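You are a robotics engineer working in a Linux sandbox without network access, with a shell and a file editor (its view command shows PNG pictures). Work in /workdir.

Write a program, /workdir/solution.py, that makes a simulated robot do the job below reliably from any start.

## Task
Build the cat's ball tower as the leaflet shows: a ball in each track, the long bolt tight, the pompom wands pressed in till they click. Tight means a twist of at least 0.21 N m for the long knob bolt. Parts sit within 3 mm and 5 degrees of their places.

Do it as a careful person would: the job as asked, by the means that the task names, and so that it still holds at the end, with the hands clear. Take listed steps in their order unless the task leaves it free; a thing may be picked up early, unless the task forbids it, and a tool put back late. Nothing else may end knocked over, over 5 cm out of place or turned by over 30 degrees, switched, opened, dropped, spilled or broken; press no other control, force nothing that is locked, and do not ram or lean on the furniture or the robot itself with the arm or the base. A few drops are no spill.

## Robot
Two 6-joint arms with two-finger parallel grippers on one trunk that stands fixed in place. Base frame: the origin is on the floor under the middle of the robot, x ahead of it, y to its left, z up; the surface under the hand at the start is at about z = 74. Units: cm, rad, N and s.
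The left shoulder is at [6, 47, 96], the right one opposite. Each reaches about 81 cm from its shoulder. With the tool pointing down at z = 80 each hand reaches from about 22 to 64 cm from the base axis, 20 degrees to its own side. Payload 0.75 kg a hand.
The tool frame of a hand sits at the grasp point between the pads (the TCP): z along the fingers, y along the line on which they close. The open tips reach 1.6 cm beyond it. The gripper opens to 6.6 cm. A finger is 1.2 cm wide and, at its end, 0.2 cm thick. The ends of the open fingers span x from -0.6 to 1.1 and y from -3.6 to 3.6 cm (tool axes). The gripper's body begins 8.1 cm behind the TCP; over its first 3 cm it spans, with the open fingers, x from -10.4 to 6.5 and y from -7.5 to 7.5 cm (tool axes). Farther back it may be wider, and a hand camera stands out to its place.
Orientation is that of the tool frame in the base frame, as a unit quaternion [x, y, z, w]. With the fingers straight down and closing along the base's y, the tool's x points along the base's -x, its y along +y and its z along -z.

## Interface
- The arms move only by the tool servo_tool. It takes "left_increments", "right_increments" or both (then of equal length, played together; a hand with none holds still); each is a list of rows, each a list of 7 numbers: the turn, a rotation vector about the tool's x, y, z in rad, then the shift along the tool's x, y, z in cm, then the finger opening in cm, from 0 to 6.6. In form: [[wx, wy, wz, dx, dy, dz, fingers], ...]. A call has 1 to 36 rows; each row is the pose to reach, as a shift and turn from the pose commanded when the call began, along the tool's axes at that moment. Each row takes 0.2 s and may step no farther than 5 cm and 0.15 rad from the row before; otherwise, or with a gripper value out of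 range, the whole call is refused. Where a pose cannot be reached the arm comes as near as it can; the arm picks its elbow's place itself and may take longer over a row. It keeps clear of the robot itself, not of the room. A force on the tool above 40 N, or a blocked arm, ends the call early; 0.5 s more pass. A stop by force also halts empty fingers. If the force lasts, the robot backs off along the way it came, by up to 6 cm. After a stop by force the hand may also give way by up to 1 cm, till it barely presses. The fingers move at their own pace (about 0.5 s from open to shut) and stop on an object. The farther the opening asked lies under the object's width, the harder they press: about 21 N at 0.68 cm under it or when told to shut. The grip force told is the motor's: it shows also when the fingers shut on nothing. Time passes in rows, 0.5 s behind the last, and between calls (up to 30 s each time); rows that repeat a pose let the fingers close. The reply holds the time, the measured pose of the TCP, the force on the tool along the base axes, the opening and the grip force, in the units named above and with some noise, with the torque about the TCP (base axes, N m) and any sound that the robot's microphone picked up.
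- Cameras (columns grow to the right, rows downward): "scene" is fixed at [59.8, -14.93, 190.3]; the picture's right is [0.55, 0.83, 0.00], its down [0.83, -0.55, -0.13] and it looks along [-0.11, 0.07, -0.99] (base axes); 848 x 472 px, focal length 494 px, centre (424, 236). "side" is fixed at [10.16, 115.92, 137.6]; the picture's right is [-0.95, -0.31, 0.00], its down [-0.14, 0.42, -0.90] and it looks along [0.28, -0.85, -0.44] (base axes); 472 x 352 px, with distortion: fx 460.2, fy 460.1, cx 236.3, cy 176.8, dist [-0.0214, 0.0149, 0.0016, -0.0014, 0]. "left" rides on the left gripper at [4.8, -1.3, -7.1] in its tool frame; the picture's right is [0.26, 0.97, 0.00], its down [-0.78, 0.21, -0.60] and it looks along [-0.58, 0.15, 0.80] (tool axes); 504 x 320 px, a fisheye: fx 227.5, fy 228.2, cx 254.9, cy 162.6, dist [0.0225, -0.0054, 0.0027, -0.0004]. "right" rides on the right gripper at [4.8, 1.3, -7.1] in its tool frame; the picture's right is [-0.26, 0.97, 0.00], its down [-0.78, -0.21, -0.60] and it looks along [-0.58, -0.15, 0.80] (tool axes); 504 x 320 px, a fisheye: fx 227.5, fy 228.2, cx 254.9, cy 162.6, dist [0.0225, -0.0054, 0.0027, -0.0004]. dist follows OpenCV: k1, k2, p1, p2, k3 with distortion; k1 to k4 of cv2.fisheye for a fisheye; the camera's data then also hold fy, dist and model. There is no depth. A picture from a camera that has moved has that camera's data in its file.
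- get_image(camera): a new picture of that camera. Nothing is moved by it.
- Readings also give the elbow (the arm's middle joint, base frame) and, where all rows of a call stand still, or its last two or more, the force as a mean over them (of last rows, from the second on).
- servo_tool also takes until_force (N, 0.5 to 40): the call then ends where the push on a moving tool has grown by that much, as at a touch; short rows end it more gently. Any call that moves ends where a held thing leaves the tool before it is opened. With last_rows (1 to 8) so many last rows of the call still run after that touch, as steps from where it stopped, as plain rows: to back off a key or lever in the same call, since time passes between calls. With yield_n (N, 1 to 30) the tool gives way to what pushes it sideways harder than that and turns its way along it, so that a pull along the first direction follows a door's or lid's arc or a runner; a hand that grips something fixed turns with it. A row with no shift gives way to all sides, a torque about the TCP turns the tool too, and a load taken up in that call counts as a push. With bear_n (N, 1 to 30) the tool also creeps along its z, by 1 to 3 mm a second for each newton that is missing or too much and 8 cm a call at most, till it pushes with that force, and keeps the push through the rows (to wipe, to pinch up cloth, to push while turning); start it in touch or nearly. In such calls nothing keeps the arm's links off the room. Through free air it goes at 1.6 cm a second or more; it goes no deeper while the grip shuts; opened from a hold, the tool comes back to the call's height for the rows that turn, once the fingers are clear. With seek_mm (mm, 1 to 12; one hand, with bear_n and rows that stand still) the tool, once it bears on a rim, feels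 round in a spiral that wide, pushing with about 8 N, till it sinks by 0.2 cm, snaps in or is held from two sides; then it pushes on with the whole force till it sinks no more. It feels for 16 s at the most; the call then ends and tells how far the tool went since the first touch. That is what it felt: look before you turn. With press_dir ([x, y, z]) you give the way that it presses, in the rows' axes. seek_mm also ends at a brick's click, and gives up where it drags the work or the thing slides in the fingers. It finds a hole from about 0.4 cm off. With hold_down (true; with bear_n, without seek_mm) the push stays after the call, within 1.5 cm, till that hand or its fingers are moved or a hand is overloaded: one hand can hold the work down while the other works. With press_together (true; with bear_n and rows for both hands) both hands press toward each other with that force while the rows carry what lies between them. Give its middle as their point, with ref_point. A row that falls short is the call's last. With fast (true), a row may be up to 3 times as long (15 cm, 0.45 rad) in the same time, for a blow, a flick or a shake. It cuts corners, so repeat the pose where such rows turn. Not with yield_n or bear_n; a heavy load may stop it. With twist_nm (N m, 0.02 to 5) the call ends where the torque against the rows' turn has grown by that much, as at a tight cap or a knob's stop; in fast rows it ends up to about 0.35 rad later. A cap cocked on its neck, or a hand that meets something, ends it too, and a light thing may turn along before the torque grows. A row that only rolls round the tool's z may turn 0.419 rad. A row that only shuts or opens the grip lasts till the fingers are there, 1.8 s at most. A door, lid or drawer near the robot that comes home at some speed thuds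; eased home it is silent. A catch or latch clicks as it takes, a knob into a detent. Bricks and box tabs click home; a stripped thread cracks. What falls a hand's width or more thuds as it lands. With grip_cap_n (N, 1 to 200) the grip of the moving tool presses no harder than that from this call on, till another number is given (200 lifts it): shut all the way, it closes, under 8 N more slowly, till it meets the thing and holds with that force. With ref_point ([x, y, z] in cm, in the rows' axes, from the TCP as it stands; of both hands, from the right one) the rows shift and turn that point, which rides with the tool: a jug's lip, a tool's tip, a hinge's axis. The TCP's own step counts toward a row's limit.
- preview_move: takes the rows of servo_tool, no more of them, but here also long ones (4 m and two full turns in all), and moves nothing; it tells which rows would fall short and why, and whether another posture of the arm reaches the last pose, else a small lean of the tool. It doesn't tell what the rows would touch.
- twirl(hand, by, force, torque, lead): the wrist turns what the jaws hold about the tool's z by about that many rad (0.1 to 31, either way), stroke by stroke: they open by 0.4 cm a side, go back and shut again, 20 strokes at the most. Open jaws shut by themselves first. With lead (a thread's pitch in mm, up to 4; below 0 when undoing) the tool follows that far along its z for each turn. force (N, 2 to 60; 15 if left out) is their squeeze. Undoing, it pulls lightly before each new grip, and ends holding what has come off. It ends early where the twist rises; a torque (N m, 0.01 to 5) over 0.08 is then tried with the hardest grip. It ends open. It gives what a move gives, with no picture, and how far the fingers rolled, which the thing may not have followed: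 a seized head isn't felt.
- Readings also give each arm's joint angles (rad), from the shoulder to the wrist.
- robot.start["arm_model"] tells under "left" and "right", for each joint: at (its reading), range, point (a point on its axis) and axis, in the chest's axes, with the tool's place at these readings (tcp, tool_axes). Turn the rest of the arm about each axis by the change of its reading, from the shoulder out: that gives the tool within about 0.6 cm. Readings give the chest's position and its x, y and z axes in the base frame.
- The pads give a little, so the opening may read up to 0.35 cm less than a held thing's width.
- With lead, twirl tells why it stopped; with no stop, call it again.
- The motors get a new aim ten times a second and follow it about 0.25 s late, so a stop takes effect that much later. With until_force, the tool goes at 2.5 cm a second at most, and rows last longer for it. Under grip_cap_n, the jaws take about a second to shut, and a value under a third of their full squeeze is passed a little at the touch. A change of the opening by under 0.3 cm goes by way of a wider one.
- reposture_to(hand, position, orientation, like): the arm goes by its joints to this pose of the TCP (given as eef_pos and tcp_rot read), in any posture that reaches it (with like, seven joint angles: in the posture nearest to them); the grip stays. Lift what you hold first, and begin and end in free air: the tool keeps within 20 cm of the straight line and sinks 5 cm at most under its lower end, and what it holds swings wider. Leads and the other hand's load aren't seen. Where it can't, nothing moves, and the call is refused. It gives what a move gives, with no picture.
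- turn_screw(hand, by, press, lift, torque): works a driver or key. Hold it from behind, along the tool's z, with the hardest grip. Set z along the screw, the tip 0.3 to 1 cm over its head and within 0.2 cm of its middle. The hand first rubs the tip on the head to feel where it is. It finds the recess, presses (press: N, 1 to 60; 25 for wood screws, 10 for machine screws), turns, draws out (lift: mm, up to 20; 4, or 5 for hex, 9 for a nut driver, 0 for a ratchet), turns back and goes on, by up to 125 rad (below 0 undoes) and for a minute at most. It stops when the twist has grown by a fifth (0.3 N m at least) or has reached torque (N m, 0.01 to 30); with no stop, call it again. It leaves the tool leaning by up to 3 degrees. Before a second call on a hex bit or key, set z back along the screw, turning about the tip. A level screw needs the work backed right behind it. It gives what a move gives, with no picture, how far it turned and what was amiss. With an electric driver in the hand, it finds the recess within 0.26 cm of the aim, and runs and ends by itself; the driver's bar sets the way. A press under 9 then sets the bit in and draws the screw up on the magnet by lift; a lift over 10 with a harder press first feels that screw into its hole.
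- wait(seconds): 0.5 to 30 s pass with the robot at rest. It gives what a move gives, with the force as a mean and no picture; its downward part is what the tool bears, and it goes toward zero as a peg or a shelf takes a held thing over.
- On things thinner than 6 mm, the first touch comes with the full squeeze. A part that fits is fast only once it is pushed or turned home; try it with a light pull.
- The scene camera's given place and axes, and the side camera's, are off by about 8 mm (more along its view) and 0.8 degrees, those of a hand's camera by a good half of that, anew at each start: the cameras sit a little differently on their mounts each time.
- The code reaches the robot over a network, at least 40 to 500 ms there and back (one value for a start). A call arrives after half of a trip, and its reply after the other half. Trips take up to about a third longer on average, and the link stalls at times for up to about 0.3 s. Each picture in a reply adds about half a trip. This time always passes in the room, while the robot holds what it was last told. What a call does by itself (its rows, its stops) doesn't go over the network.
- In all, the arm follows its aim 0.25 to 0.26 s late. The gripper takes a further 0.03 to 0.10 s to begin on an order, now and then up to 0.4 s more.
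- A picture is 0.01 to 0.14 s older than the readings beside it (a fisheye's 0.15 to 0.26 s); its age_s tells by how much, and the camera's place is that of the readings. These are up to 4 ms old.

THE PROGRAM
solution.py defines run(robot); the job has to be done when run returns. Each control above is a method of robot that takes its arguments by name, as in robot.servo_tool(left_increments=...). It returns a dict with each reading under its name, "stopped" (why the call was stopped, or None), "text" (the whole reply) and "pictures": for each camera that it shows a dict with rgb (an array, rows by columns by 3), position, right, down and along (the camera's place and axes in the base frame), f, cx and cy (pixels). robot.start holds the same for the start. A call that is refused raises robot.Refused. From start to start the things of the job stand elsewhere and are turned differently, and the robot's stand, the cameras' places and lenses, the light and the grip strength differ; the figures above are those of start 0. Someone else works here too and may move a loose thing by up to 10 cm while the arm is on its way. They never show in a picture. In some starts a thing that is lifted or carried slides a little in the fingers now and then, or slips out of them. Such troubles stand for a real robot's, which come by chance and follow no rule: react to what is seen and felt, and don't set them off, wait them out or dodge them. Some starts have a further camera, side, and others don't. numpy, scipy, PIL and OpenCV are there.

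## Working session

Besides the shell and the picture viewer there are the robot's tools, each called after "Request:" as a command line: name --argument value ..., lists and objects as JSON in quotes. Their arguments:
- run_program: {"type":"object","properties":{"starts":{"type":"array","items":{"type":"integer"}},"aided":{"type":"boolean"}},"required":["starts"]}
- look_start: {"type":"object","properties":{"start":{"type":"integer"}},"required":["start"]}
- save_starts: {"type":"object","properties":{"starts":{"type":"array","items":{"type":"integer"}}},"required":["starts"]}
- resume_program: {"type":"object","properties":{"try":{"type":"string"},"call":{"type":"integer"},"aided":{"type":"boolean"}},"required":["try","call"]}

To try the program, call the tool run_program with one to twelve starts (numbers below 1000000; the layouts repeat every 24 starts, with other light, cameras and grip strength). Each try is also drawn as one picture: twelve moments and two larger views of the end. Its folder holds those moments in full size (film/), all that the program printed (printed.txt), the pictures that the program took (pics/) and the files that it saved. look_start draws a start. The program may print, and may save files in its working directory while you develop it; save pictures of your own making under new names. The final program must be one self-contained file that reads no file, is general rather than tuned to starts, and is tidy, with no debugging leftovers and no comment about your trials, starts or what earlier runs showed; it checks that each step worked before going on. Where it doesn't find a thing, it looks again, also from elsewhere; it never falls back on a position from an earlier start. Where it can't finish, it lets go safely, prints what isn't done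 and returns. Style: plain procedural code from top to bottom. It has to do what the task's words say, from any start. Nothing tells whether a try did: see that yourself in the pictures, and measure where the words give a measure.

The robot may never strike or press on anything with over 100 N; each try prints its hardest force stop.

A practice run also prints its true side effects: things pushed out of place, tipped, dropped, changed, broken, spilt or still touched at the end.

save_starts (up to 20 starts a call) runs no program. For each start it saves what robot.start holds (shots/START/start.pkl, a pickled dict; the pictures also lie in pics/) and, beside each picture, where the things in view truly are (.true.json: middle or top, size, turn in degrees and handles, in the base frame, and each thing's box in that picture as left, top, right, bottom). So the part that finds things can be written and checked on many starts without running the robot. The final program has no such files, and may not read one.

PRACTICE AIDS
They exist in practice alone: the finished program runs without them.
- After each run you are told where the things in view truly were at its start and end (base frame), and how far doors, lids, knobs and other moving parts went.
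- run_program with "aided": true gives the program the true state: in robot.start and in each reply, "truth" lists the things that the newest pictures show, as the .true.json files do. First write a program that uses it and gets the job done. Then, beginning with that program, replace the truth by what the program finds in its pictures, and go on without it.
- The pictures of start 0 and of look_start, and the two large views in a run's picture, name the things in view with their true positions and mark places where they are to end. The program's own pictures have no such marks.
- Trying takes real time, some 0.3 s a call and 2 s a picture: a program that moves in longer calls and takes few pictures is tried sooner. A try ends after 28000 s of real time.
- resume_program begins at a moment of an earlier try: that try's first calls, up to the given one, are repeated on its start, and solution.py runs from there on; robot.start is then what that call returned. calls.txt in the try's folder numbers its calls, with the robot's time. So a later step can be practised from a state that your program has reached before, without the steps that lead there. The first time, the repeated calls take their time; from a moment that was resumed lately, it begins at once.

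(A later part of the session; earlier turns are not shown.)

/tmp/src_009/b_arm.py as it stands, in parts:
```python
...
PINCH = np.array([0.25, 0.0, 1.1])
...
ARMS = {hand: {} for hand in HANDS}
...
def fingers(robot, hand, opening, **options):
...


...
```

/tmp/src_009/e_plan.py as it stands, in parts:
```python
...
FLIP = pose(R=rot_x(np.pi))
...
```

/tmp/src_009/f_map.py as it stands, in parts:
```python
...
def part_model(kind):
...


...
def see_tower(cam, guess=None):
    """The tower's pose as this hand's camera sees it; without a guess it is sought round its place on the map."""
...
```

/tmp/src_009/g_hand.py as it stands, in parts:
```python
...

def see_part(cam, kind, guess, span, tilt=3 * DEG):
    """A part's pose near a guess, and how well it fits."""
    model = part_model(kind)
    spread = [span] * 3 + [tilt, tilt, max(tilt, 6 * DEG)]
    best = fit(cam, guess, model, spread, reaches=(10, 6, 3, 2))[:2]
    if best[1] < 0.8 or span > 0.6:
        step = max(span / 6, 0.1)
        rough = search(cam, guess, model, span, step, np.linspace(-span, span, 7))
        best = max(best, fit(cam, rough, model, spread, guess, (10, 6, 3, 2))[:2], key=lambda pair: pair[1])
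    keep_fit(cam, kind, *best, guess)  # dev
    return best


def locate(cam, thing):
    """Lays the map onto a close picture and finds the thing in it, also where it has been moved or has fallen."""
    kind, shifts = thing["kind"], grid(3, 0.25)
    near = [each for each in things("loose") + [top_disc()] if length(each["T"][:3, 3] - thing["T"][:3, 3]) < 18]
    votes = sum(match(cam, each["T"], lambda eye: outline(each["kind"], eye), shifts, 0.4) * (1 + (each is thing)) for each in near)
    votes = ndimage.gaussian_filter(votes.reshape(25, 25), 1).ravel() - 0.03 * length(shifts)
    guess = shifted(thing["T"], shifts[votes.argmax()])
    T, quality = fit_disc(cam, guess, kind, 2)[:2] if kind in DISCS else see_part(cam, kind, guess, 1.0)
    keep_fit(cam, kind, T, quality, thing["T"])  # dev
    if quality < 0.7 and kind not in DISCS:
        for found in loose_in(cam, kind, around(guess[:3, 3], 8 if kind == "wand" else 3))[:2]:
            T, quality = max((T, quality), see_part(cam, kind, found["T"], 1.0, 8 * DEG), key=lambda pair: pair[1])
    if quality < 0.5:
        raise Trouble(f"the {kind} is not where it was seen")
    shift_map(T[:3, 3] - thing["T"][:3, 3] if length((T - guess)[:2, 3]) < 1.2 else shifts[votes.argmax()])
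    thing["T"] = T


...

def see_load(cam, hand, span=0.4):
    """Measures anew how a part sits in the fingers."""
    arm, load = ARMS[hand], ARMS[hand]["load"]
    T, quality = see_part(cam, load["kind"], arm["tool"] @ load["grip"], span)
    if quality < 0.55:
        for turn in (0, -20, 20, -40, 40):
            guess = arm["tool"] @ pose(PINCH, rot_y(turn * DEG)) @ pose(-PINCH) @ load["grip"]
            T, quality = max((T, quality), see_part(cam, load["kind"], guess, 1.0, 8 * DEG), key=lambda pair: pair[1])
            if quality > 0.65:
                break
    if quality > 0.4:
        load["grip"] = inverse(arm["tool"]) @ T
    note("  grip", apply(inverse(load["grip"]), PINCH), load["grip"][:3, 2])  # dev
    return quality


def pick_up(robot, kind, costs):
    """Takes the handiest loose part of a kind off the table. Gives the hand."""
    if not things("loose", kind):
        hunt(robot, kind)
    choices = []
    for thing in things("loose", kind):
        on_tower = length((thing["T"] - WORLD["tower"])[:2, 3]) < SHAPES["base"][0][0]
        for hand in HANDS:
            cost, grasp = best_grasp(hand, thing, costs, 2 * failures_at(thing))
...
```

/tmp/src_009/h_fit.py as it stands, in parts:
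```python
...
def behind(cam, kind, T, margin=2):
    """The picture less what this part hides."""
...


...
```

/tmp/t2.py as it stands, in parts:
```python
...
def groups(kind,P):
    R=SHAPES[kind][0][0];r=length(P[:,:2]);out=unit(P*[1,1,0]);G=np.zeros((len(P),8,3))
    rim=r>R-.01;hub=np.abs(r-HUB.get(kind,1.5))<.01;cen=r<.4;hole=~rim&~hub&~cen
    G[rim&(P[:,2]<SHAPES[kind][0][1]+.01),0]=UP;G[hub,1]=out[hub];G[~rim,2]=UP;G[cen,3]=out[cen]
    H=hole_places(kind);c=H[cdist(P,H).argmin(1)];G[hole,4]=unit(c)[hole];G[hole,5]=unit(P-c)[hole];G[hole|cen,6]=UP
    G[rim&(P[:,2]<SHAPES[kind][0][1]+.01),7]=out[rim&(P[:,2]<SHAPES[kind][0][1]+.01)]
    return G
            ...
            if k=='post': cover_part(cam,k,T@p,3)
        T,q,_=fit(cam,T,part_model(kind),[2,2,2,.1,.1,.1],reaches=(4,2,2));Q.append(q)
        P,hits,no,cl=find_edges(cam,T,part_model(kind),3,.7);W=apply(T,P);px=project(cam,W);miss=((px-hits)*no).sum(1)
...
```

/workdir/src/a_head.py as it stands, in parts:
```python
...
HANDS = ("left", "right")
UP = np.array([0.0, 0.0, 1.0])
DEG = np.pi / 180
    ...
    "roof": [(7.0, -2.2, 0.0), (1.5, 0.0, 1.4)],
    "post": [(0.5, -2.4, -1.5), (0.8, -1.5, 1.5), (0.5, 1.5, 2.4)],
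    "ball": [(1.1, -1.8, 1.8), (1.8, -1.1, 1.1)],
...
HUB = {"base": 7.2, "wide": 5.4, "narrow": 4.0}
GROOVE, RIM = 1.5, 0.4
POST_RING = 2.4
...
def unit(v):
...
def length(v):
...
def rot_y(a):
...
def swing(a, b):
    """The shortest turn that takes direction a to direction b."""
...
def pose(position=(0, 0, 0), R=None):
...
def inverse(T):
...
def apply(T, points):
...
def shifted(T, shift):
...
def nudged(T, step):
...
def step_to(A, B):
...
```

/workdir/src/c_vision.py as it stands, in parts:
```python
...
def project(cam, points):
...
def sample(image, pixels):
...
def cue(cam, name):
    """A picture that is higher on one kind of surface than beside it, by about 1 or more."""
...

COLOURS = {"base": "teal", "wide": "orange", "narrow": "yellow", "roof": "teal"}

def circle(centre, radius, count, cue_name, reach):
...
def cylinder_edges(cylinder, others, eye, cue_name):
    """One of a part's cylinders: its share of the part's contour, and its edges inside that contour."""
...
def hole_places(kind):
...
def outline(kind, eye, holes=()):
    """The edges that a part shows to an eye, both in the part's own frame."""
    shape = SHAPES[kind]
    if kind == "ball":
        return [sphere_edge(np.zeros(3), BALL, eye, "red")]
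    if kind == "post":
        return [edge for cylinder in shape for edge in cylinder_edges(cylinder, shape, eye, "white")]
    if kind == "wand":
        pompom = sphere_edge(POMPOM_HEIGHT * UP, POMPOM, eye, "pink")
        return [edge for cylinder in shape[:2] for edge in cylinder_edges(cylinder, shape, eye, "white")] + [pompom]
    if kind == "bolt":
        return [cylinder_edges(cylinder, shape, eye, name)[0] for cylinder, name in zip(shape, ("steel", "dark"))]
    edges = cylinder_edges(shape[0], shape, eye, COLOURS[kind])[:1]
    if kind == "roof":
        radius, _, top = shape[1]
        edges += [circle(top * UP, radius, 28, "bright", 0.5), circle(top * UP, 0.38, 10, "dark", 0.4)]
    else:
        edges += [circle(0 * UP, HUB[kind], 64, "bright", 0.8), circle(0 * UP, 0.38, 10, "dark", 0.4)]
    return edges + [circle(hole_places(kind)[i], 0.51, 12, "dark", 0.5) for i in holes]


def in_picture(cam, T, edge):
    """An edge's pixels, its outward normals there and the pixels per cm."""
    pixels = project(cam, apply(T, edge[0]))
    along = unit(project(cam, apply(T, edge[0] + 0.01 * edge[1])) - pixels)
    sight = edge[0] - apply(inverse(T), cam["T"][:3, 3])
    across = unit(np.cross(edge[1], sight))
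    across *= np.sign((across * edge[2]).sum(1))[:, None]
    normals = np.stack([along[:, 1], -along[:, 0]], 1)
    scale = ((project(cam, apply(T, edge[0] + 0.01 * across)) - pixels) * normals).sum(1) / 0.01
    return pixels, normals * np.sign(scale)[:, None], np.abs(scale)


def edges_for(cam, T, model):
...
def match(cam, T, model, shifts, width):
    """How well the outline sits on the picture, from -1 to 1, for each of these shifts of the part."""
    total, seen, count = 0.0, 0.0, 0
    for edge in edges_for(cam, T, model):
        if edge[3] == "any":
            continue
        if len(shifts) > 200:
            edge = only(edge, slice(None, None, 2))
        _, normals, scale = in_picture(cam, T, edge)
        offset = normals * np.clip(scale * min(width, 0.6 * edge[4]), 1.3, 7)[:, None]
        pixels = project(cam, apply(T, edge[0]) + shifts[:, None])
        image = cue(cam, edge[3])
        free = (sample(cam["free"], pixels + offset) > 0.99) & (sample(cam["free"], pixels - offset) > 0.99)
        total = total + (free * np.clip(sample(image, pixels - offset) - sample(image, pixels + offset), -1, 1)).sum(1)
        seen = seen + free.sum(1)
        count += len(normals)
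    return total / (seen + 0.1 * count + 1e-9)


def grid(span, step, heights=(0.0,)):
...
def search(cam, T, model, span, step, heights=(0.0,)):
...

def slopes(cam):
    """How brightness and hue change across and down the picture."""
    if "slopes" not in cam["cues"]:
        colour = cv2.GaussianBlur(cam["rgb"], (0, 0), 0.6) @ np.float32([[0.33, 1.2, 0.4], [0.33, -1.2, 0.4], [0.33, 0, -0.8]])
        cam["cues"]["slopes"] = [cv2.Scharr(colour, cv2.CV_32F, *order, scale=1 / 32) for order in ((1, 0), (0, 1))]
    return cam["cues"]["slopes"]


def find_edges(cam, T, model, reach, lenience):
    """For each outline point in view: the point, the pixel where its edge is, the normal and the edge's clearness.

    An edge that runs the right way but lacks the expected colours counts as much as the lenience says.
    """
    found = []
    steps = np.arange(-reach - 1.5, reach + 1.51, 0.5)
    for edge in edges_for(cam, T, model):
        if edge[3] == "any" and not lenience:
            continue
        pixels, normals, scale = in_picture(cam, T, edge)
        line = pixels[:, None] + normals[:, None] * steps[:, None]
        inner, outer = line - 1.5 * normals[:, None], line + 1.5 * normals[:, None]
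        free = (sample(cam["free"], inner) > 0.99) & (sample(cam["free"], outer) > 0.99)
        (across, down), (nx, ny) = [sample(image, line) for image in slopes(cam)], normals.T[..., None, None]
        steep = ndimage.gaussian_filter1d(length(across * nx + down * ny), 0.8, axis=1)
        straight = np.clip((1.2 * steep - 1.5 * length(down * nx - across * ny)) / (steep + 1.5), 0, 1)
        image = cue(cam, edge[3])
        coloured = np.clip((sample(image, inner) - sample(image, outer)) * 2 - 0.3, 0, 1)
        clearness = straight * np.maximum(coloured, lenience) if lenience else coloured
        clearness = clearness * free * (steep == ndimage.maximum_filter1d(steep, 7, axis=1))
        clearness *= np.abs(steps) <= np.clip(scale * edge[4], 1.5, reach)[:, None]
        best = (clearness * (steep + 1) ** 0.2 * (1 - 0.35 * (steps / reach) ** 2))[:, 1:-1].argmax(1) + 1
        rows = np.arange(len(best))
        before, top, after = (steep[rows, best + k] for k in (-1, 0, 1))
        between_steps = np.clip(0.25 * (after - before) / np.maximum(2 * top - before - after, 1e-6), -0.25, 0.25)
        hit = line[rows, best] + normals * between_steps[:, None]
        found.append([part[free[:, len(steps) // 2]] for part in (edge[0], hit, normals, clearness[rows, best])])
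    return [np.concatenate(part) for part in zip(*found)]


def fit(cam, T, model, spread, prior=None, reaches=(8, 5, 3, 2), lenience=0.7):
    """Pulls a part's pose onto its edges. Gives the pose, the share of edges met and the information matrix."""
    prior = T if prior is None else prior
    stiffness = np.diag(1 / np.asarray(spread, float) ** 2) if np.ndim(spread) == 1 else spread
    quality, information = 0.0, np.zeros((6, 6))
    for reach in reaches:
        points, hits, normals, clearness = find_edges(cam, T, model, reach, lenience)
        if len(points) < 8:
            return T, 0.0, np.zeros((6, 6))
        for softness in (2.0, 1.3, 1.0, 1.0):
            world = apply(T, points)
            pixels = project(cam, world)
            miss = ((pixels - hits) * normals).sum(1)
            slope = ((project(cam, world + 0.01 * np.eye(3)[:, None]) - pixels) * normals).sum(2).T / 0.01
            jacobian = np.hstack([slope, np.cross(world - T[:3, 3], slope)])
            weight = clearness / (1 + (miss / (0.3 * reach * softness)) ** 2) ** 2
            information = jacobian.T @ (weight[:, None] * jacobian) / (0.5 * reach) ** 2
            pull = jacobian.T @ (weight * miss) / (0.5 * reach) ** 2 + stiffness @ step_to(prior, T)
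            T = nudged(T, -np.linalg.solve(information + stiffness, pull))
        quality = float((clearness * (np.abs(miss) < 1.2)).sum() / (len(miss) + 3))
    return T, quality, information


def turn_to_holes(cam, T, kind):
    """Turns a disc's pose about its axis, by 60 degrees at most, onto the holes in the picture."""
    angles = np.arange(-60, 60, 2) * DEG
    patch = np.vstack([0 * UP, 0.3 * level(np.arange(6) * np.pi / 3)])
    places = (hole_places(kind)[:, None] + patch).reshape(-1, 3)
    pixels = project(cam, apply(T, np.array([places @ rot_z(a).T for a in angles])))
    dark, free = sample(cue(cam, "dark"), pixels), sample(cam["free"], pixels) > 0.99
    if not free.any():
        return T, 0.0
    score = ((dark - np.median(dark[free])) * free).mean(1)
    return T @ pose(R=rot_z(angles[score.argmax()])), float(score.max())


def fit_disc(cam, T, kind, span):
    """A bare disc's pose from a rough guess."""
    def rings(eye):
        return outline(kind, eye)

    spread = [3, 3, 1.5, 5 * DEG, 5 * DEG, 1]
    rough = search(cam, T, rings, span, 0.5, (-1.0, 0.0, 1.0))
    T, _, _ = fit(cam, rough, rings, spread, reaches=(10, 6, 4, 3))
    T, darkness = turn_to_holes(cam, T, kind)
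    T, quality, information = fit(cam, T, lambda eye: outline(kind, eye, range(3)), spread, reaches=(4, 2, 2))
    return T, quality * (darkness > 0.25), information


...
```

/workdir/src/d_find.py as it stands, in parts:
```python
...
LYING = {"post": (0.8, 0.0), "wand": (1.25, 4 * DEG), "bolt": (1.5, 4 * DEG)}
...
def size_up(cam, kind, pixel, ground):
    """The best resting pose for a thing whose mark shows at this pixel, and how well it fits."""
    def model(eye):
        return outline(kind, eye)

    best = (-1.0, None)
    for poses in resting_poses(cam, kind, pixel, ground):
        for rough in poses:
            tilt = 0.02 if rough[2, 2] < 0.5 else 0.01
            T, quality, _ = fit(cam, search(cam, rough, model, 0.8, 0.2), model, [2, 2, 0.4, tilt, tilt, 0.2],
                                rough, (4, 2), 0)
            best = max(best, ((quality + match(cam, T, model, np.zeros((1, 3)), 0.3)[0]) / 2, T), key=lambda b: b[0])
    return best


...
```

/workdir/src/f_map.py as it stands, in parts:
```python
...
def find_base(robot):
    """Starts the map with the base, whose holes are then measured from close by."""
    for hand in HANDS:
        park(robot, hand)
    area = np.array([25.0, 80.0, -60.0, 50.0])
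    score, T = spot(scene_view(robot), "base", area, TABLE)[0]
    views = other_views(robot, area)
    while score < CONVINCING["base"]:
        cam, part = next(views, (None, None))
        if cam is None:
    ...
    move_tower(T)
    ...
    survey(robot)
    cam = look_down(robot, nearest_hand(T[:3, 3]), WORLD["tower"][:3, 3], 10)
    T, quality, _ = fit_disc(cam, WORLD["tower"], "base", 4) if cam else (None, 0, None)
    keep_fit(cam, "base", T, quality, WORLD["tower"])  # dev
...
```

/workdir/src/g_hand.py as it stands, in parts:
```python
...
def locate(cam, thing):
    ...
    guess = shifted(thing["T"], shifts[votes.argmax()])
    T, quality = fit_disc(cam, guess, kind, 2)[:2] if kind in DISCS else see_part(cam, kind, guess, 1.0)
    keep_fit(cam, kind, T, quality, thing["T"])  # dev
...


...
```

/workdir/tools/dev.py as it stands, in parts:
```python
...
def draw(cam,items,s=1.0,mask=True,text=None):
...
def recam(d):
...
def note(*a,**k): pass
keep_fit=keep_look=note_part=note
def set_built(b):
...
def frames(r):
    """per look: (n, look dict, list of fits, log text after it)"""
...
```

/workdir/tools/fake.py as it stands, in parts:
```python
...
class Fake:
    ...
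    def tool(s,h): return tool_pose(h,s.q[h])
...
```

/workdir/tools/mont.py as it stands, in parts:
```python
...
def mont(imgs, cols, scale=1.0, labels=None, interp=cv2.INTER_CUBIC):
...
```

View /workdir/v/a.png

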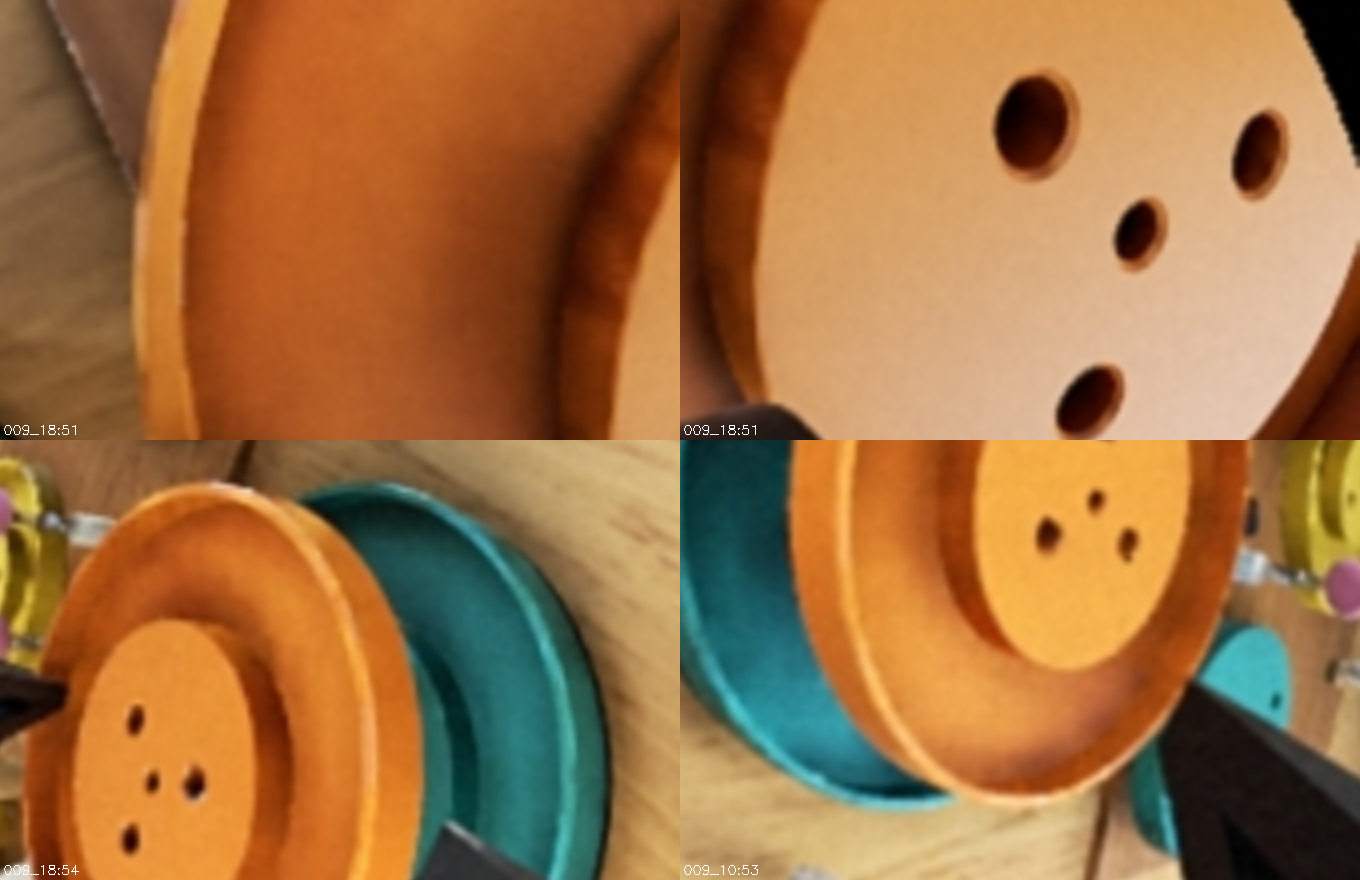

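```bash
cd /workdir && python3 - <<'EOF'
p='/workdir/src/c_vision.py'
s=open(p).read()
a=s.index('    edges = cylinder_edges(shape[0], shape, eye, COLOURS');b=s.index('def in_picture')
s=s[:a]+'''    radius, bottom, _ = shape[0]
    edges = cylinder_edges((radius, bottom + BEVEL, -BEVEL), shape[1:], eye, COLOURS[kind])[:1]
    if kind == "roof":
        radius, _, top = shape[1]
        edges += [circle(top * UP, radius, 28, "bright", 0.5), circle((top - 0.05) * UP, 0.38, 10, "dark", 0.4)]
    else:
        points, tangents, outward, *rest = circle(0 * UP, radius - RIM, 48, "bright", 0.2)
        edges += [circle(0 * UP, HUB[kind], 64, "bright", 0.8), circle(-0.05 * UP, 0.38, 10, "dark", 0.4),
                  (points, tangents, -outward, *rest)]
    return edges + [circle(hole_places(kind)[i] - 0.05 * UP, 0.52, 12, "dark", 0.5) for i in holes]


'''+s[b:]
open(p,'w').write(s)
EOF
sed -i 's/GROOVE, RIM = 1.5, 0.4/GROOVE, RIM, BEVEL = 1.5, 0.4, 0.08/' src/a_head.py
sed -i 's/hole=~rim&~hub&~cen/inn=np.abs(r-R+RIM)<.01;hole=~rim\&~hub\&~cen\&~inn/; s/SHAPES\[kind\]\[0\]\[1\]+.01/-1/g; s/    G\[rim&(P\[:,2\]<-1),7\].*/    G[inn,7]=out[inn]/; s/bottomr/innr/' /tmp/t2.py
python3 /tmp/t2.py base,wide 009_{0,4,6,10,18,3,12}
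cat > /tmp/t3.py <<'EOF'
import sys; sys.path.insert(0,'/workdir/tools')
from dev import *
print('bodyr pinr shoulderz pintopz footz  toprimr | free fit offset')
for r in sys.argv[1:]:
    for n,d,F,txt in frames(r):
        if 'seat post' not in txt or F[-1][2]<.2: continue
        cam=recam(d);set_built(F[0][4]);place=inverse(F[0][1])@F[1][3]
        S=see_tower(behind(cam,'post',F[1][3],5),F[0][1]);T=S@place;m=part_model('post')
        P,hits,no,cl=find_edges(cam,T,m,3,.7);W=apply(T,P);px=project(cam,W);miss=((px-hits)*no).sum(1);cl*=P[:,2]>-1.51
        sl=((project(cam,W+.01*np.eye(3)[:,None])-px)*no).sum(2).T/.01
        rr=length(P[:,:2]);out=unit(P*[1,1,0]);G=np.zeros((len(P),6,3));z=P[:,2]
        G[rr>.7,0]=out[rr>.7];G[rr<.7,1]=out[rr<.7];G[(rr>.7)&(z==z[rr>.7].max()),2]=UP;G[z==z.max(),3]=UP;G[(rr>.7)&(z==z[rr>.7].min()),4]=UP;G[z==z.max(),5]=out[z==z.max()]
        J=np.hstack([np.cross(W-apply(T,-1.9*UP),sl),np.einsum('ngk,nk->ng',G@T[:3,:3].T,sl)]);x=np.zeros(9)
        for i in range(4):
            w=cl/(1+((miss+J@x)/1.5)**2)**2;x=-np.linalg.solve(J.T@(w[:,None]*J)+np.diag([1e5]*3+[50]*6),J.T@(w*miss))
        T2,q,_=fit(cam,T,m,[.3,.3,.3,.05,.05,.1],reaches=(4,3,2))
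        print(r,n,x[3:]*10,(inverse(S)@T2-place)[:3,3]*10,round(q,2))
EOF
python3 /tmp/t3.py 009_{0,1,4,6,10,18,3,12}
```

```text
base bottomz hubr hubz cenr ring holer holez innr
009_0 27 q 0.66 0.77 [-0.   -0.18 -0.06 -0.   -0.04  0.04  0.12 -0.23]
009_4 21 q 0.78 0.83 [-0.   -0.17 -0.1  -0.1   0.07 -0.08 -0.57 -0.4 ]
009_6 13 q 0.79 0.84 [-0.   -0.09 -0.26  0.08  0.04  0.1  -0.29  0.11]
009_10 15 q 0.75 0.82 [-0.   -0.02 -0.26 -0.09  0.06 -0.04 -0.11  0.07]
009_18 16 q 0.79 0.85 [-0.   -0.02 -0.25  0.04  0.1   0.11 -0.27  0.17]
009_3 19 q 0.67 0.86 [ 1.23 -0.05 -0.38  0.06  0.08  0.08 -0.14  0.15]
009_12 13 q 0.81 0.85 [-0.   -0.17 -0.19  0.13  0.02  0.18 -0.15  0.11]
all mm [ 1.37 -0.08 -0.23 -0.    0.02  0.02 -0.06  0.01]
6 [ 1.38 -0.09 -0.22 -0.01  0.01  0.01]
wide bottomz hubr hubz cenr ring holer holez innr
009_0 14 q 0.74 0.82 [ 0.45 -0.06  0.49 -0.22  0.06 -0.16 -0.11 -0.21]
009_6 22 q 0.62 0.82 [ 0.66 -0.1   0.28 -0.04  0.06 -0.1  -0.17 -0.22]
009_10 14 q 0.78 0.85 [ 0.15 -0.11  0.37 -0.14  0.01 -0.1  -0.21 -0.2 ]
009_18 47 q 0.69 0.81 [ 0.94 -0.14  0.63 -0.05  0.02 -0.08 -0.04 -0.17]
009_3 14 q 0.73 0.85 [ 0.41 -0.03  0.4  -0.1   0.02 -0.1  -0.27 -0.3 ]
009_12 14 q 0.80 0.85 [ 0.22 -0.14  0.04 -0.07  0.01 -0.1  -0.09 -0.35]
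all mm [ 0.75 -0.12  0.47 -0.1   0.02 -0.1  -0.12 -0.26]
6 [ 0.23 -0.03  0.24 -0.09  0.08 -0.09]
bodyr pinr shoulderz pintopz footz  toprimr | free fit offset
009_0 31 [-0.32 -0.43  0.18  0.14  0.24  0.35] [ 0.98  1.51 -0.96] 0.41
009_0 44 [-0.08 -0.13  0.21 -1.02 -0.57  0.11] [-0.17 -0.39 -0.36] 0.46
009_0 62 [ 0.27  0.65  0.31 -1.11 -1.01 -1.29] [-1.49 -0.83  1.14] 0.63
009_0 76 [-0.02 -0.02  0.01 -0.42  1.07 -0.2 ] [-0.37 -0.55  1.07] 0.52
009_1 14 [-0.29 -0.07  0.17 -0.42  0.42  0.09] [ 1.28  0.93 -1.06] 0.45
009_4 12 [ 0.35  0.19 -0.88 -1.58  0.6  -0.04] [-1.89 -0.14  3.12] 0.62
009_4 21 [ 0.32 -0.13  0.37 -0.73  1.32  0.15] [-0.92 -0.48  2.33] 0.68
009_4 32 [ 0.22  0.14 -0.16 -0.34  1.   -0.33] [-1.29 -0.58  2.82] 0.62
009_4 43 [ 0.24 -0.17  0.52 -0.12  1.72  0.26] [-1.13 -0.17  2.84] 0.61
009_6 12 [ 0.19 -0.2   0.03 -0.52  1.12  0.19] [-0.68 -0.06  1.16] 0.63
009_6 21 [ 0.15 -0.07  0.05 -0.09  1.02 -0.14] [-0.76  0.38  1.78] 0.66
009_6 32 [-0.17 -0.2   0.3  -0.12  0.46 -0.46] [ 0.99  1.11 -1.23] 0.56
009_10 12 [-0.12 -0.46  0.52  0.14  0.65 -0.06] [ 0.58  0.84 -0.89] 0.57
009_10 21 [ 0.31  0.08 -0.33 -0.41  0.92 -0.12] [-1.6   0.17  1.76] 0.6
009_10 30 [-0.1  -0.55  0.59 -0.37  0.79  0.67] [ 0.77  0.19 -0.43] 0.66
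009_18 12 [ 0.   -0.42  0.75 -0.08  1.31  0.34] [0.01 0.28 0.25] 0.52
009_18 21 [ 0.14 -0.08  0.4  -0.21  1.53  0.05] [-0.41  0.06  1.19] 0.61
009_18 34 [ 0.13  0.27 -0.39 -1.57  0.27 -0.16] [-0.79 -0.64  1.33] 0.67
009_3 12 [ 0.07 -0.03 -0.01 -0.27  1.46  0.05] [-0.25  0.12  0.83] 0.61
009_3 22 [ 0.24 -0.1  -0.06 -0.24  1.29  0.05] [-0.91  0.18  2.32] 0.68
009_3 31 [ 0.1  -0.42  0.5   0.24  1.61  0.45] [-0.18  0.36  1.62] 0.67
009_3 40 [-0.12 -0.34  0.71 -0.52  0.56  0.39] [ 0.94  0.01 -0.99] 0.66
009_12 12 [-0.03 -0.21  0.31 -0.27  1.46  0.26] [0.26 0.25 0.32] 0.63
009_12 21 [-0.13 -0.35  0.84 -0.16  1.09  0.27] [ 1.19  0.31 -0.79] 0.62
009_12 30 [-0.03  0.11  0.18 -0.54 -0.26 -0.7 ] [ 0.11 -0.18 -0.7 ] 0.66
```

```bash
cd /workdir && python3 - <<'EOF'
p='/workdir/src/c_vision.py'
s=open(p).read()
a=s.index('def fit(');b=s.index('def turn_to_holes')
s=s[:a]+'''def fit(cam, T, model, spread, prior=None, reaches=(8, 5, 3, 2), lenience=0.7):
    """Pulls a part's pose onto its edges, which may all seem a little swollen. Gives the pose and the share of edges met.

    The spread says how far the pose may stray from the prior: six deviations, or the inverse of their covariance.
    """
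    prior = T if prior is None else prior
    stiffness = np.eye(7) / SWELL ** 2
    stiffness[:6, :6] = np.diag(1 / np.asarray(spread, float) ** 2) if np.ndim(spread) == 1 else spread
    quality, swell = 0.0, 0.0
    for reach in reaches:
        points, hits, normals, clearness = find_edges(cam, T, model, reach, lenience)
        if len(points) < 8:
            return T, 0.0
        for softness in (2.0, 1.3, 1.0, 1.0):
            world = apply(T, points)
            pixels = project(cam, world)
            miss = ((pixels - hits) * normals).sum(1) + swell
            slope = ((project(cam, world + 0.01 * np.eye(3)[:, None]) - pixels) * normals).sum(2).T / 0.01
            jacobian = np.c_[slope, np.cross(world - T[:3, 3], slope), np.ones(len(miss))]
            weight = clearness / (1 + (miss / ((0.4 + 0.25 * reach) * softness)) ** 2) ** 2 / (0.5 * reach) ** 2
            pull = jacobian.T @ (weight * miss) + stiffness @ np.r_[step_to(prior, T), swell]
            step = -np.linalg.solve(jacobian.T @ (weight[:, None] * jacobian) + stiffness, pull)
            T, swell = nudged(T, step[:6]), swell + step[6]
        quality = float((np.minimum(clearness * (1 + lenience), 1) * (np.abs(miss) < 1.2)).sum() / (len(miss) + 3))
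    return T, quality


'''+s[b:]
s=s.replace('T, _, _ = fit(','T, _ = fit(').replace('T, quality, information = fit','T, quality = fit').replace('(darkness > 0.25), information','(darkness > 0.25)')
s=s.replace('COLOURS = {','SWELL = 0.4\nCOLOURS = {')
open(p,'w').write(s)
import re
for f in('d_find','f_map','g_hand','h_fit'):
    p=f'/workdir/src/{f}.py';s=open(p).read()
    s=s.replace('T, quality, _ = fit','T, quality = fit').replace('(None, 0, None)','(None, 0)')
    s='\n'.join(re.sub(r'(fit(_disc)?\(cam(?:[^()]|\([^()]*\))*\))\[:2\]',r'\1',l) for l in s.split('\n'))
    open(p,'w').write(s)
EOF
grep -n "fit(cam\|fit_disc(cam" src/[a-w]_*.py | grep ":2\]"; sed -i 's/T,q,_=fit/T,q=fit/' /tmp/t2.py
sed -i 's/"post": \[(0.5, -2.4, -1.5), (0.8, -1.5, 1.5), (0.5, 1.5, 2.4)\]/"post": [(0.49, -2.35, -1.48), (0.8, -1.48, 1.48), (0.49, 1.48, 2.35)]/' src/a_head.py
cat > /tmp/t4.py <<'EOF'
import sys; sys.path.insert(0,'/workdir/tools')
import dev
from dev import *
m=part_model('post');mi=lambda e:m(e)[2:]
for r in sys.argv[1:]:
    FR=frames(r)
    for i,(n,d,F,txt) in enumerate(FR):
        if 'threaded post' not in txt: continue
        def one(d,F,mm):
            cam=recam(d);tw=[f for f in F if f[0]=='tower'][0];P=max([f for f in F if f[0]=='post'],key=lambda f:f[2]);set_built(tw[4])
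            S=see_tower(behind(cam,'post',P[1],5),tw[1]);o=[]
            for sw in(.01,.4):
                dev.SWELL=sw;o.append(fit(cam,P[1],mm,[.4,.4,.4,.06,.06,.06],reaches=(6,4,3,2)))
            return cam,S,o
        cam,S,o=one(d,F,mi);cam0,S0,o0=one(FR[i-1][1],FR[i-1][2],m)
        out=[]
        for (T,q),(T0,q0) in zip(o,o0):
            X=inverse(S)@T;f=apply(X,-2*UP);H=hole_places('base');h=H[length(H-f).argmin()];eye=apply(inverse(S),cam['T'][:3,3]);u=unit((h-eye)*[1,1,0])
            k=((h-eye)@u)/((f-eye)@u)   # true/estimated depth
            c=apply(inverse(cam['T'])@T,.8*UP);c0=apply(inverse(cam0['T'])@T0,.8*UP)
            y=apply(inverse(d['tool'])@cam['T'],c*k)
            out+=['| err %.1f lat %.1f hov %.1f q %.2f %.2f'%(10*(f-h)@u,10*(f-h)@np.cross(UP,u),10*(length(c0)-k*length(c)),q,q0)]
        print(r,n,d['hand'][0],'lean %.0f'%(np.arccos(-(inverse(d['tool'])@T)[2,2])/DEG),*out,'pinch',y,'gap',d['gap'])
EOF
python3 /tmp/t4.py 009_{0,1,4,6,10,18,3,12}
```

```text
009_0 16 r lean 7 | err 21.1 lat 9.9 hov 18.5 q 0.21 0.22 | err 21.1 lat 9.9 hov 18.5 q 0.22 0.22 pinch [-1.68  0.39 -0.19] gap 1.46
009_0 30 r lean 28 | err 6.7 lat -0.4 hov 6.3 q 0.52 0.55 | err 6.8 lat -0.4 hov 6.1 q 0.51 0.55 pinch [0.24 0.05 0.87] gap 1.47
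009_0 43 r lean 32 | err -0.2 lat -0.6 hov -2.0 q 0.49 0.58 | err 0.0 lat -0.5 hov -2.3 q 0.52 0.58 pinch [ 0.29 -0.03  1.23] gap 1.46
009_0 61 r lean 12 | err 1.8 lat -0.6 hov 8.5 q 0.47 0.43 | err 2.1 lat -0.6 hov 8.0 q 0.47 0.43 pinch [0.86 0.23 0.43] gap 1.46
009_0 75 r lean 26 | err 0.4 lat -0.7 hov 1.2 q 0.63 0.66 | err 0.4 lat -0.7 hov 1.5 q 0.64 0.66 pinch [0.02 0.02 0.94] gap 1.47
009_1 13 r lean 36 | err 5.4 lat 0.0 hov 11.3 q 0.53 0.46 | err 7.5 lat 0.1 hov 11.9 q 0.53 0.46 pinch [0.38 0.05 0.8 ] gap 1.43
009_1 30 r lean 21 | err -0.6 lat -1.9 hov -1.0 q 0.43 0.39 | err -0.8 lat -1.9 hov -0.6 q 0.43 0.38 pinch [0.91 0.18 0.94] gap 1.43
009_4 11 r lean 8 | err -0.1 lat -0.1 hov -0.3 q 0.62 0.62 | err -0.2 lat -0.1 hov -0.2 q 0.62 0.62 pinch [0.2  0.02 1.04] gap 1.42
009_4 20 r lean 10 | err 0.2 lat 0.0 hov -0.5 q 0.68 0.68 | err -0.2 lat 0.0 hov -0.3 q 0.66 0.68 pinch [-0.19 -0.    1.33] gap 1.42
009_4 31 r lean 10 | err -0.9 lat -0.4 hov 2.6 q 0.61 0.67 | err -1.2 lat -0.4 hov 2.9 q 0.60 0.66 pinch [0.54 0.03 0.96] gap 1.45
009_4 42 r lean 11 | err -0.1 lat -0.6 hov 0.5 q 0.69 0.70 | err -0.3 lat -0.6 hov -0.2 q 0.70 0.71 pinch [-0.01  0.    1.18] gap 1.42
009_6 11 r lean 21 | err -0.3 lat -0.1 hov 0.4 q 0.76 0.73 | err -0.2 lat -0.1 hov 0.7 q 0.74 0.73 pinch [0.17 0.   0.89] gap 1.43
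009_6 20 r lean 9 | err -1.3 lat -0.2 hov -2.0 q 0.61 0.59 | err -1.2 lat -0.2 hov -2.0 q 0.61 0.59 pinch [-0.01 -0.01  1.36] gap 1.44
009_6 31 r lean 29 | err -1.0 lat 0.6 hov 0.3 q 0.70 0.73 | err -1.3 lat 0.6 hov 0.5 q 0.69 0.73 pinch [ 0.35 -0.01  1.04] gap 1.43
009_10 11 r lean 24 | err -0.1 lat 0.1 hov -0.0 q 0.70 0.67 | err 0.0 lat 0.1 hov 0.2 q 0.70 0.67 pinch [-0.06 -0.02  1.17] gap 1.43
009_10 20 r lean 20 | err -1.2 lat -0.5 hov -0.5 q 0.56 0.69 | err -0.8 lat -0.5 hov -0.1 q 0.56 0.69 pinch [0.14 0.02 1.13] gap 1.43
009_10 29 r lean 10 | err -0.3 lat 0.2 hov -0.3 q 0.66 0.66 | err -0.5 lat 0.2 hov -0.2 q 0.66 0.66 pinch [ 0.17 -0.    1.23] gap 1.46
009_18 11 r lean 21 | err 0.1 lat 0.2 hov 1.2 q 0.75 0.77 | err 0.2 lat 0.2 hov 1.2 q 0.75 0.77 pinch [0.2  0.01 1.09] gap 1.46
009_18 20 r lean 21 | err 0.1 lat -0.3 hov 0.6 q 0.64 0.64 | err 0.1 lat -0.3 hov 0.4 q 0.64 0.64 pinch [0.25 0.02 1.02] gap 1.44
009_18 33 r lean 10 | err -0.4 lat -0.2 hov -0.1 q 0.71 0.70 | err -0.5 lat -0.2 hov -0.3 q 0.72 0.70 pinch [0.46 0.   1.09] gap 1.45
009_3 11 r lean 19 | err -0.3 lat 0.2 hov 0.6 q 0.66 0.70 | err -0.2 lat 0.2 hov 0.8 q 0.66 0.70 pinch [0.15 0.02 1.04] gap 1.45
009_3 21 r lean 5 | err -0.8 lat 0.0 hov -0.1 q 0.59 0.64 | err -0.7 lat 0.0 hov -0.0 q 0.59 0.64 pinch [0.39 0.01 1.13] gap 1.45
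009_3 30 r lean 10 | err -0.2 lat -0.5 hov -0.2 q 0.64 0.65 | err -0.2 lat -0.5 hov -0.1 q 0.63 0.65 pinch [0.24 0.01 1.29] gap 1.43
009_3 39 r lean 9 | err 0.2 lat -0.2 hov 0.5 q 0.68 0.64 | err 0.1 lat -0.2 hov 0.7 q 0.68 0.62 pinch [ 0.11 -0.01  1.17] gap 1.43
009_12 11 r lean 21 | err 0.0 lat -0.1 hov 0.4 q 0.68 0.62 | err -0.1 lat -0.1 hov 1.2 q 0.67 0.62 pinch [0.43 0.02 1.03] gap 1.44
009_12 20 r lean 21 | err 0.2 lat -0.5 hov 0.6 q 0.64 0.68 | err -0.0 lat -0.5 hov 1.4 q 0.65 0.72 pinch [0.33 0.01 1.12] gap 1.45
009_12 29 r lean 22 | err -0.2 lat 0.2 hov 0.2 q 0.64 0.68 | err -0.6 lat 0.2 hov 0.3 q 0.63 0.68 pinch [0.23 0.01 1.27] gap 1.44
```

```bash
cd /workdir && python3 - <<'EOF'
p='/workdir/src/c_vision.py'
s=open(p).read()
a=s.index('def fit(');b=s.index('def turn_to_holes')
s=s[:a]+'''def fit(cam, T, model, spread, prior=None, reaches=(8, 5, 3, 2), lenience=0.7):
    """Pulls a part's pose onto its edges. Gives the pose and the share of edges met.

    The spread says how far the pose may stray from the prior: six deviations, or the inverse of their covariance.
    """
    prior = T if prior is None else prior
    stiffness = np.diag(1 / np.asarray(spread, float) ** 2) if np.ndim(spread) == 1 else spread
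    quality = 0.0
    for reach in reaches:
        points, hits, normals, clearness, expected = find_edges(cam, T, model, reach, lenience)
        if len(points) < 8:
            return T, 0.0
        for softness in (2.0, 1.3, 1.0, 1.0):
            world = apply(T, points)
            pixels = project(cam, world)
            miss = ((pixels - hits) * normals).sum(1)
            slope = ((project(cam, world + 0.01 * np.eye(3)[:, None]) - pixels) * normals).sum(2).T / 0.01
            jacobian = np.hstack([slope, np.cross(world - T[:3, 3], slope)])
            weight = clearness / (1 + (miss / ((0.4 + 0.25 * reach) * softness)) ** 2) ** 2 / (0.5 * reach) ** 2
            pull = jacobian.T @ (weight * miss) + stiffness @ step_to(prior, T)
            T = nudged(T, -np.linalg.solve(jacobian.T @ (weight[:, None] * jacobian) + stiffness, pull))
        quality = float((np.minimum(clearness * (1 + lenience), 1) * (np.abs(miss) < 1.2)).sum() / (expected.sum() + 3))
    return T, quality


'''+s[b:]
s=s.replace('SWELL = 0.4\n','')
s=s.replace('''        found.append([part[free[:, len(steps) // 2]] for part in (edge[0], hit, normals, clearness[rows, best])])''','''        expected = np.full(len(rows), 0.5 if edge[3] == "any" else 1.0)
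        found.append([part[free[:, len(steps) // 2]] for part in (edge[0], hit, normals, clearness[rows, best], expected)])''')
a=s.index('def slopes');b=s.index('def find_edges')
s=s[:a]+'''def edge_strength(cam, pixels, normals):
    """How steeply the colour changes along these normals, and how surely, from 0 to 1, an edge runs across them."""
    if "slopes" not in cam["cues"]:
        colour = cv2.GaussianBlur(cam["rgb"], (0, 0), 0.6) @ np.float32([[0.33, 1.2, 0.4], [0.33, -1.2, 0.4], [0.33, 0, -0.8]])
        cam["cues"]["slopes"] = [cv2.Scharr(colour, cv2.CV_32F, *order, scale=1 / 32) for order in ((1, 0), (0, 1))]
    across, down = (sample(image, pixels) for image in cam["cues"]["slopes"])
    x, y = normals[..., :1], normals[..., 1:]
    steep = length(across * x + down * y)
    return steep, np.clip((1.2 * steep - 1.5 * length(down * x - across * y)) / (steep + 1.5), 0, 1)


def agreement(cam, T, model, shifts):
    """Like match, but only for exact hits, and whatever the colours on either side of the edges are."""
    total, seen = 0.0, 10.0
    for edge in edges_for(cam, T, model):
        pixels = project(cam, apply(T, edge[0]) + shifts[:, None])
        steep, straight = edge_strength(cam, pixels, in_picture(cam, T, edge)[1])
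        free = sample(cam["free"], pixels) > 0.99
        total, seen = total + (free * straight * steep / (steep + 5)).sum(1), seen + free.sum(1)
    return total / seen


'''+s[b:]
a=s.index('        (across, down), (nx');b=s.index('        image = cue(cam, edge[3])\n        coloured')
s=s[:a]+'''        steep, straight = edge_strength(cam, line, normals[:, None])
        steep = ndimage.gaussian_filter1d(steep, 0.8, axis=1)
'''+s[b:]
open(p,'w').write(s)

p='/workdir/src/g_hand.py'
s=open(p).read()
a=s.index('def see_part');b=s.index('def locate')
s=s[:a]+'''def best_of(*fits):
    return max(fits, key=lambda pair: pair[1])


def see_part(cam, kind, guess, span, tilt=3 * DEG):
    """A part's pose near a guess, and how well it fits."""
    model = part_model(kind)
    spread = [span] * 3 + [tilt, tilt, max(tilt, 6 * DEG)]
    best = fit(cam, guess, model, spread, reaches=(10, 6, 3, 2))
    if best[1] < 0.8 or span > 0.6:
        rough = search(cam, guess, model, span, max(span / 6, 0.1), np.linspace(-span, span, 7))
        best = best_of(best, fit(cam, rough, model, spread, guess, (10, 6, 3, 2)))
    if kind in LYING:
        rough = best[0] if best[1] > 0.5 else guess
        shifts = grid(0.6, 0.06, np.linspace(-0.6, 0.6, 5)) @ swing(UP, unit((rough - cam["T"])[:3, 3])).T
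        rough = shifted(rough, shifts[agreement(cam, rough, model, shifts).argmax()])
        best = best_of(best, fit(cam, rough, model, spread, guess, (4, 3, 2)))
    keep_fit(cam, kind, *best, guess)  # dev
    return best


'''+s[b:]
a=s.index('def see_load');b=s.index('def pick_up')
s=s[:a]+'''def see_rod(cam, kind, tool, grip):
    """A slim part between the fingers, where it can only have slid and swung."""
    def score(turn):
        T = tool @ pose(PINCH, rot_y(turn * DEG)) @ pose(-PINCH) @ grip
        scores = agreement(cam, T, model, shifts) - 0.04 * length(shifts) - 0.001 * abs(turn)
        return shifted(T, shifts[scores.argmax()]), scores.max()

    model, shifts = part_model(kind), grid(0.64, 0.08)[:, [0, 2, 1]] @ tool[:3, :3].T
    grip = pose(grip[:3, 3] * [1, 0, 1], swing(grip[:3, 2], unit(grip[:3, 2] * [1, 0, 1])) @ grip[:3, :3])
    axes = np.kron(np.eye(2), tool[:3, :3])
    spread = axes / np.array([0.3, 0.1 if kind == "bolt" else 0.02, 0.3, 1.5 * DEG, 4 * DEG, 1.5 * DEG]) ** 2 @ axes.T
    best = (None, -1)
    for turns in (range(-8, 9, 4), range(-60, 61, 5)):
        if best[1] < 0.65:
            best = best_of(best, fit(cam, best_of(*map(score, turns))[0], model, spread, reaches=(4, 3, 2)))
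    keep_fit(cam, kind, *best, tool @ grip)  # dev
    return best


def see_load(cam, hand, span=0.4):
    """Measures anew how a part sits in the fingers."""
    arm, load = ARMS[hand], ARMS[hand]["load"]
    if load["kind"] in LYING:
        T, quality = see_rod(cam, load["kind"], arm["tool"], load["grip"])
    else:
        T, quality = see_part(cam, load["kind"], arm["tool"] @ load["grip"], span)
        for turn in (0, -12, 12, -25, 25, -40, 40):
            if quality < 0.6:
                guess = arm["tool"] @ pose(PINCH, rot_y(turn * DEG)) @ pose(-PINCH) @ load["grip"]
                T, quality = best_of((T, quality), see_part(cam, load["kind"], guess, 1.0, 8 * DEG))
    if quality > 0.4:
        load["grip"] = inverse(arm["tool"]) @ T
    note("  grip", apply(inverse(load["grip"]), PINCH), load["grip"][:3, 2])  # dev
    return quality


'''+s[b:]
s=s.replace("max((T, quality), see_part(cam, kind, found[\"T\"], 1.0, 8 * DEG), key=lambda pair: pair[1])","best_of((T, quality), see_part(cam, kind, found[\"T\"], 1.0, 8 * DEG))")
open(p,'w').write(s)
EOF
cat > /tmp/t5.py <<'EOF'
import sys; sys.path.insert(0,'/workdir/tools')
from dev import *
ims=[]
for r in sys.argv[1:]:
    G=None;out=[];t0=time.time()
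    for n,d,F,txt in frames(r):
        P=[f for f in F if f[0]=='post']
        if d['hand'] not in HANDS or not P: continue
        cam=recam(d);tw=[f for f in F if f[0]=='tower']
        if '  grip' in txt:
            T,q=see_rod(cam,'post',d['tool'],G);G1=inverse(d['tool'])@T;dz=apply(inverse(G1),PINCH)-apply(inverse(G),PINCH);G=G1;o='h%.2f'%q+('(%.0f)'%(10*length(dz)) if length(dz)>.15 else '')
            if 'threaded' in txt:
                set_built(tw[0][4]);S=see_tower(behind(cam,'post',T,3),tw[0][1]);f=apply(inverse(S)@T,-2.35*UP);H=hole_places('base');o+=str(np.round(f-H[length(H-f).argmin()],2))
        elif 'seat' in txt:
            T,q=see_part(cam,'post',P[0][3],.3);o='SEAT%.2f(%.0f)\n'%(q,10*length((T-P[0][3])[:3,3]))
        else:
            T,q=see_part(cam,'post',P[0][3],2.4 if length((P[0][1]-P[0][3])[:3,3])>1 else 1);G=inverse(d['tool'])@T;o='%.2f'%q
            if apply(inverse(G),PINCH)[2]<0 or G[2,2]>.5: G=G@FLIP
        out.append(o)
        if q<.62: ims.append(draw(cam,[(T,part_model('post'))],1.5,False,None)[45:360,270:480].copy());cv2.putText(ims[-1],'%s:%d %.2f'%(r[4:],n,q),(2,305),0,.5,(0,255,255))
    print(r,*out)
cv2.imwrite('/workdir/v/a.png',mont(ims[::max(1,len(ims)//14+1)],7))
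EOF
python3 /tmp/t5.py 009_{0,1,4,6,18}
```

```text
009_0 0.85 0.94 0.95 h0.85(4) h0.87 h0.84 h0.59(2) h0.69(4) h0.79 h0.86(2) h0.83(2) h0.73(4)[0.39 0.5  2.09] SEAT0.33(4)
 0.93 0.99 0.93 h0.88(3) h0.92 0.84 0.80 0.67 h0.83(2) h0.90 h0.65 h0.55[-0.04 -0.03 -0.78] SEAT0.75(1)
 0.69 0.44 0.37 0.75 0.65 0.70 h0.82(2) h0.84 h0.83 h0.55[-0.17 -0.15 -0.73] SEAT0.82(1)
 0.85 1.02 0.99 h0.91(3) h0.91 0.84 0.78 0.70 h0.93 h0.84 h0.84 h0.70 h0.85 h0.85 h0.86(2) h0.84(2)[-0.15 -0.09 -0.41] SEAT0.98(3)
 0.84 0.91 0.97 h0.78(4) h0.76(2) 0.32 0.75 0.76 h0.80(6) h0.74 h0.86(2) h0.76[ 0.02 -0.05 -0.73] SEAT0.85(2)

009_1 0.84 0.90 0.90 h0.88(3) h0.76 h0.87 h0.79 h0.77 h0.65[-0.03 -0.03 -0.63] SEAT0.81(1)
 0.83 0.67 0.76 h0.84(3) h0.87 h0.86 h0.86 h0.89 h0.73 h0.87 h0.91 h0.74(4) h0.88(2) h1.02 h0.82(2)[-0.56 -0.4   0.4 ] SEAT0.44(6)
 0.89 0.94 0.91 h0.79(5) h0.76 h0.81 h0.79 h0.86(2) h0.85(2) h0.84 h0.68 h0.52 h0.56(4) h0.67 h0.53 h0.78(4) h0.62(5) h0.82(2)
009_4 0.90 0.99 0.91 h0.73(6) h0.80 h0.77 h0.72(2)[ 0.01 -0.04 -0.59] SEAT0.99(5)
 0.94 1.02 0.91 h0.77(7) h0.82 h0.85 h0.76[ 0.18  0.07 -0.79] SEAT1.02(4)
 0.91 0.94 0.91 h0.85(7) h0.82 h0.88 h0.91 h0.91 h0.81[-0.07 -0.05 -0.56] SEAT0.96(4)
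 0.89 0.90 0.96 h0.86(6) h0.66 h0.81 h0.84 h0.83 h0.75[ 0.01 -0.06 -0.61] SEAT0.91(4)

009_6 0.95 0.96 0.98 h0.74(4) h0.84(2) h0.91 h0.83[-0.03 -0.02 -0.75] SEAT0.97(3)
 1.00 0.98 0.99 h0.86(4) h0.89 h0.78 h0.73[-0.11 -0.03 -0.79] SEAT0.96(3)
 0.89 0.80 0.89 h0.83(2) h0.77 h0.94 h0.90 h0.89 h0.75[-0.1  -0.08 -0.38] SEAT0.91(2)

009_18 0.83 0.79 1.01 h0.79 h0.88 h0.97 h0.84[-0.04  0.02 -0.61] SEAT0.86(1)
 0.90 0.81 0.83 h0.87(5) h0.69 h0.80 h0.70[ 0.02 -0.04 -0.82] SEAT0.91(2)
 0.92 0.94 0.86 h0.89(3) h0.91 h0.93 h0.85 h0.89 h0.88 h0.89 h0.80[ 0.01 -0.04 -0.57] SEAT0.97(3)
```

```bash
cd /workdir && cat > /tmp/t6.py <<'EOF'
import sys; sys.path.insert(0,'/workdir/tools')
from dev import *
ims=[]
for r,N in(('009_4',(12,21,43)),('009_3',(22,)),('009_6',(12,32)),('009_18',(12,)),('009_12',(12,))):
    for n,d,F,txt in frames(r):
        if n not in N: continue
        cam=recam(d);set_built(F[0][4]);place=inverse(F[0][1])@F[1][3]
        S=see_tower(behind(cam,'post',F[1][3],5),F[0][1]);T=S@place;m=part_model('post');u=(project(cam,T[:3,3])*5).astype(int)
        cam['rgb']=cam['raw'][...,::-1].astype(np.float32)
        ims.append(draw(cam,[(T,m)],5,False)[u[1]-190:u[1]+230,u[0]-150:u[0]+150])
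cv2.imwrite('/workdir/v/a.png',mont(ims,4))
EOF
python3 /tmp/t6.py
```

```text
(no output)
```

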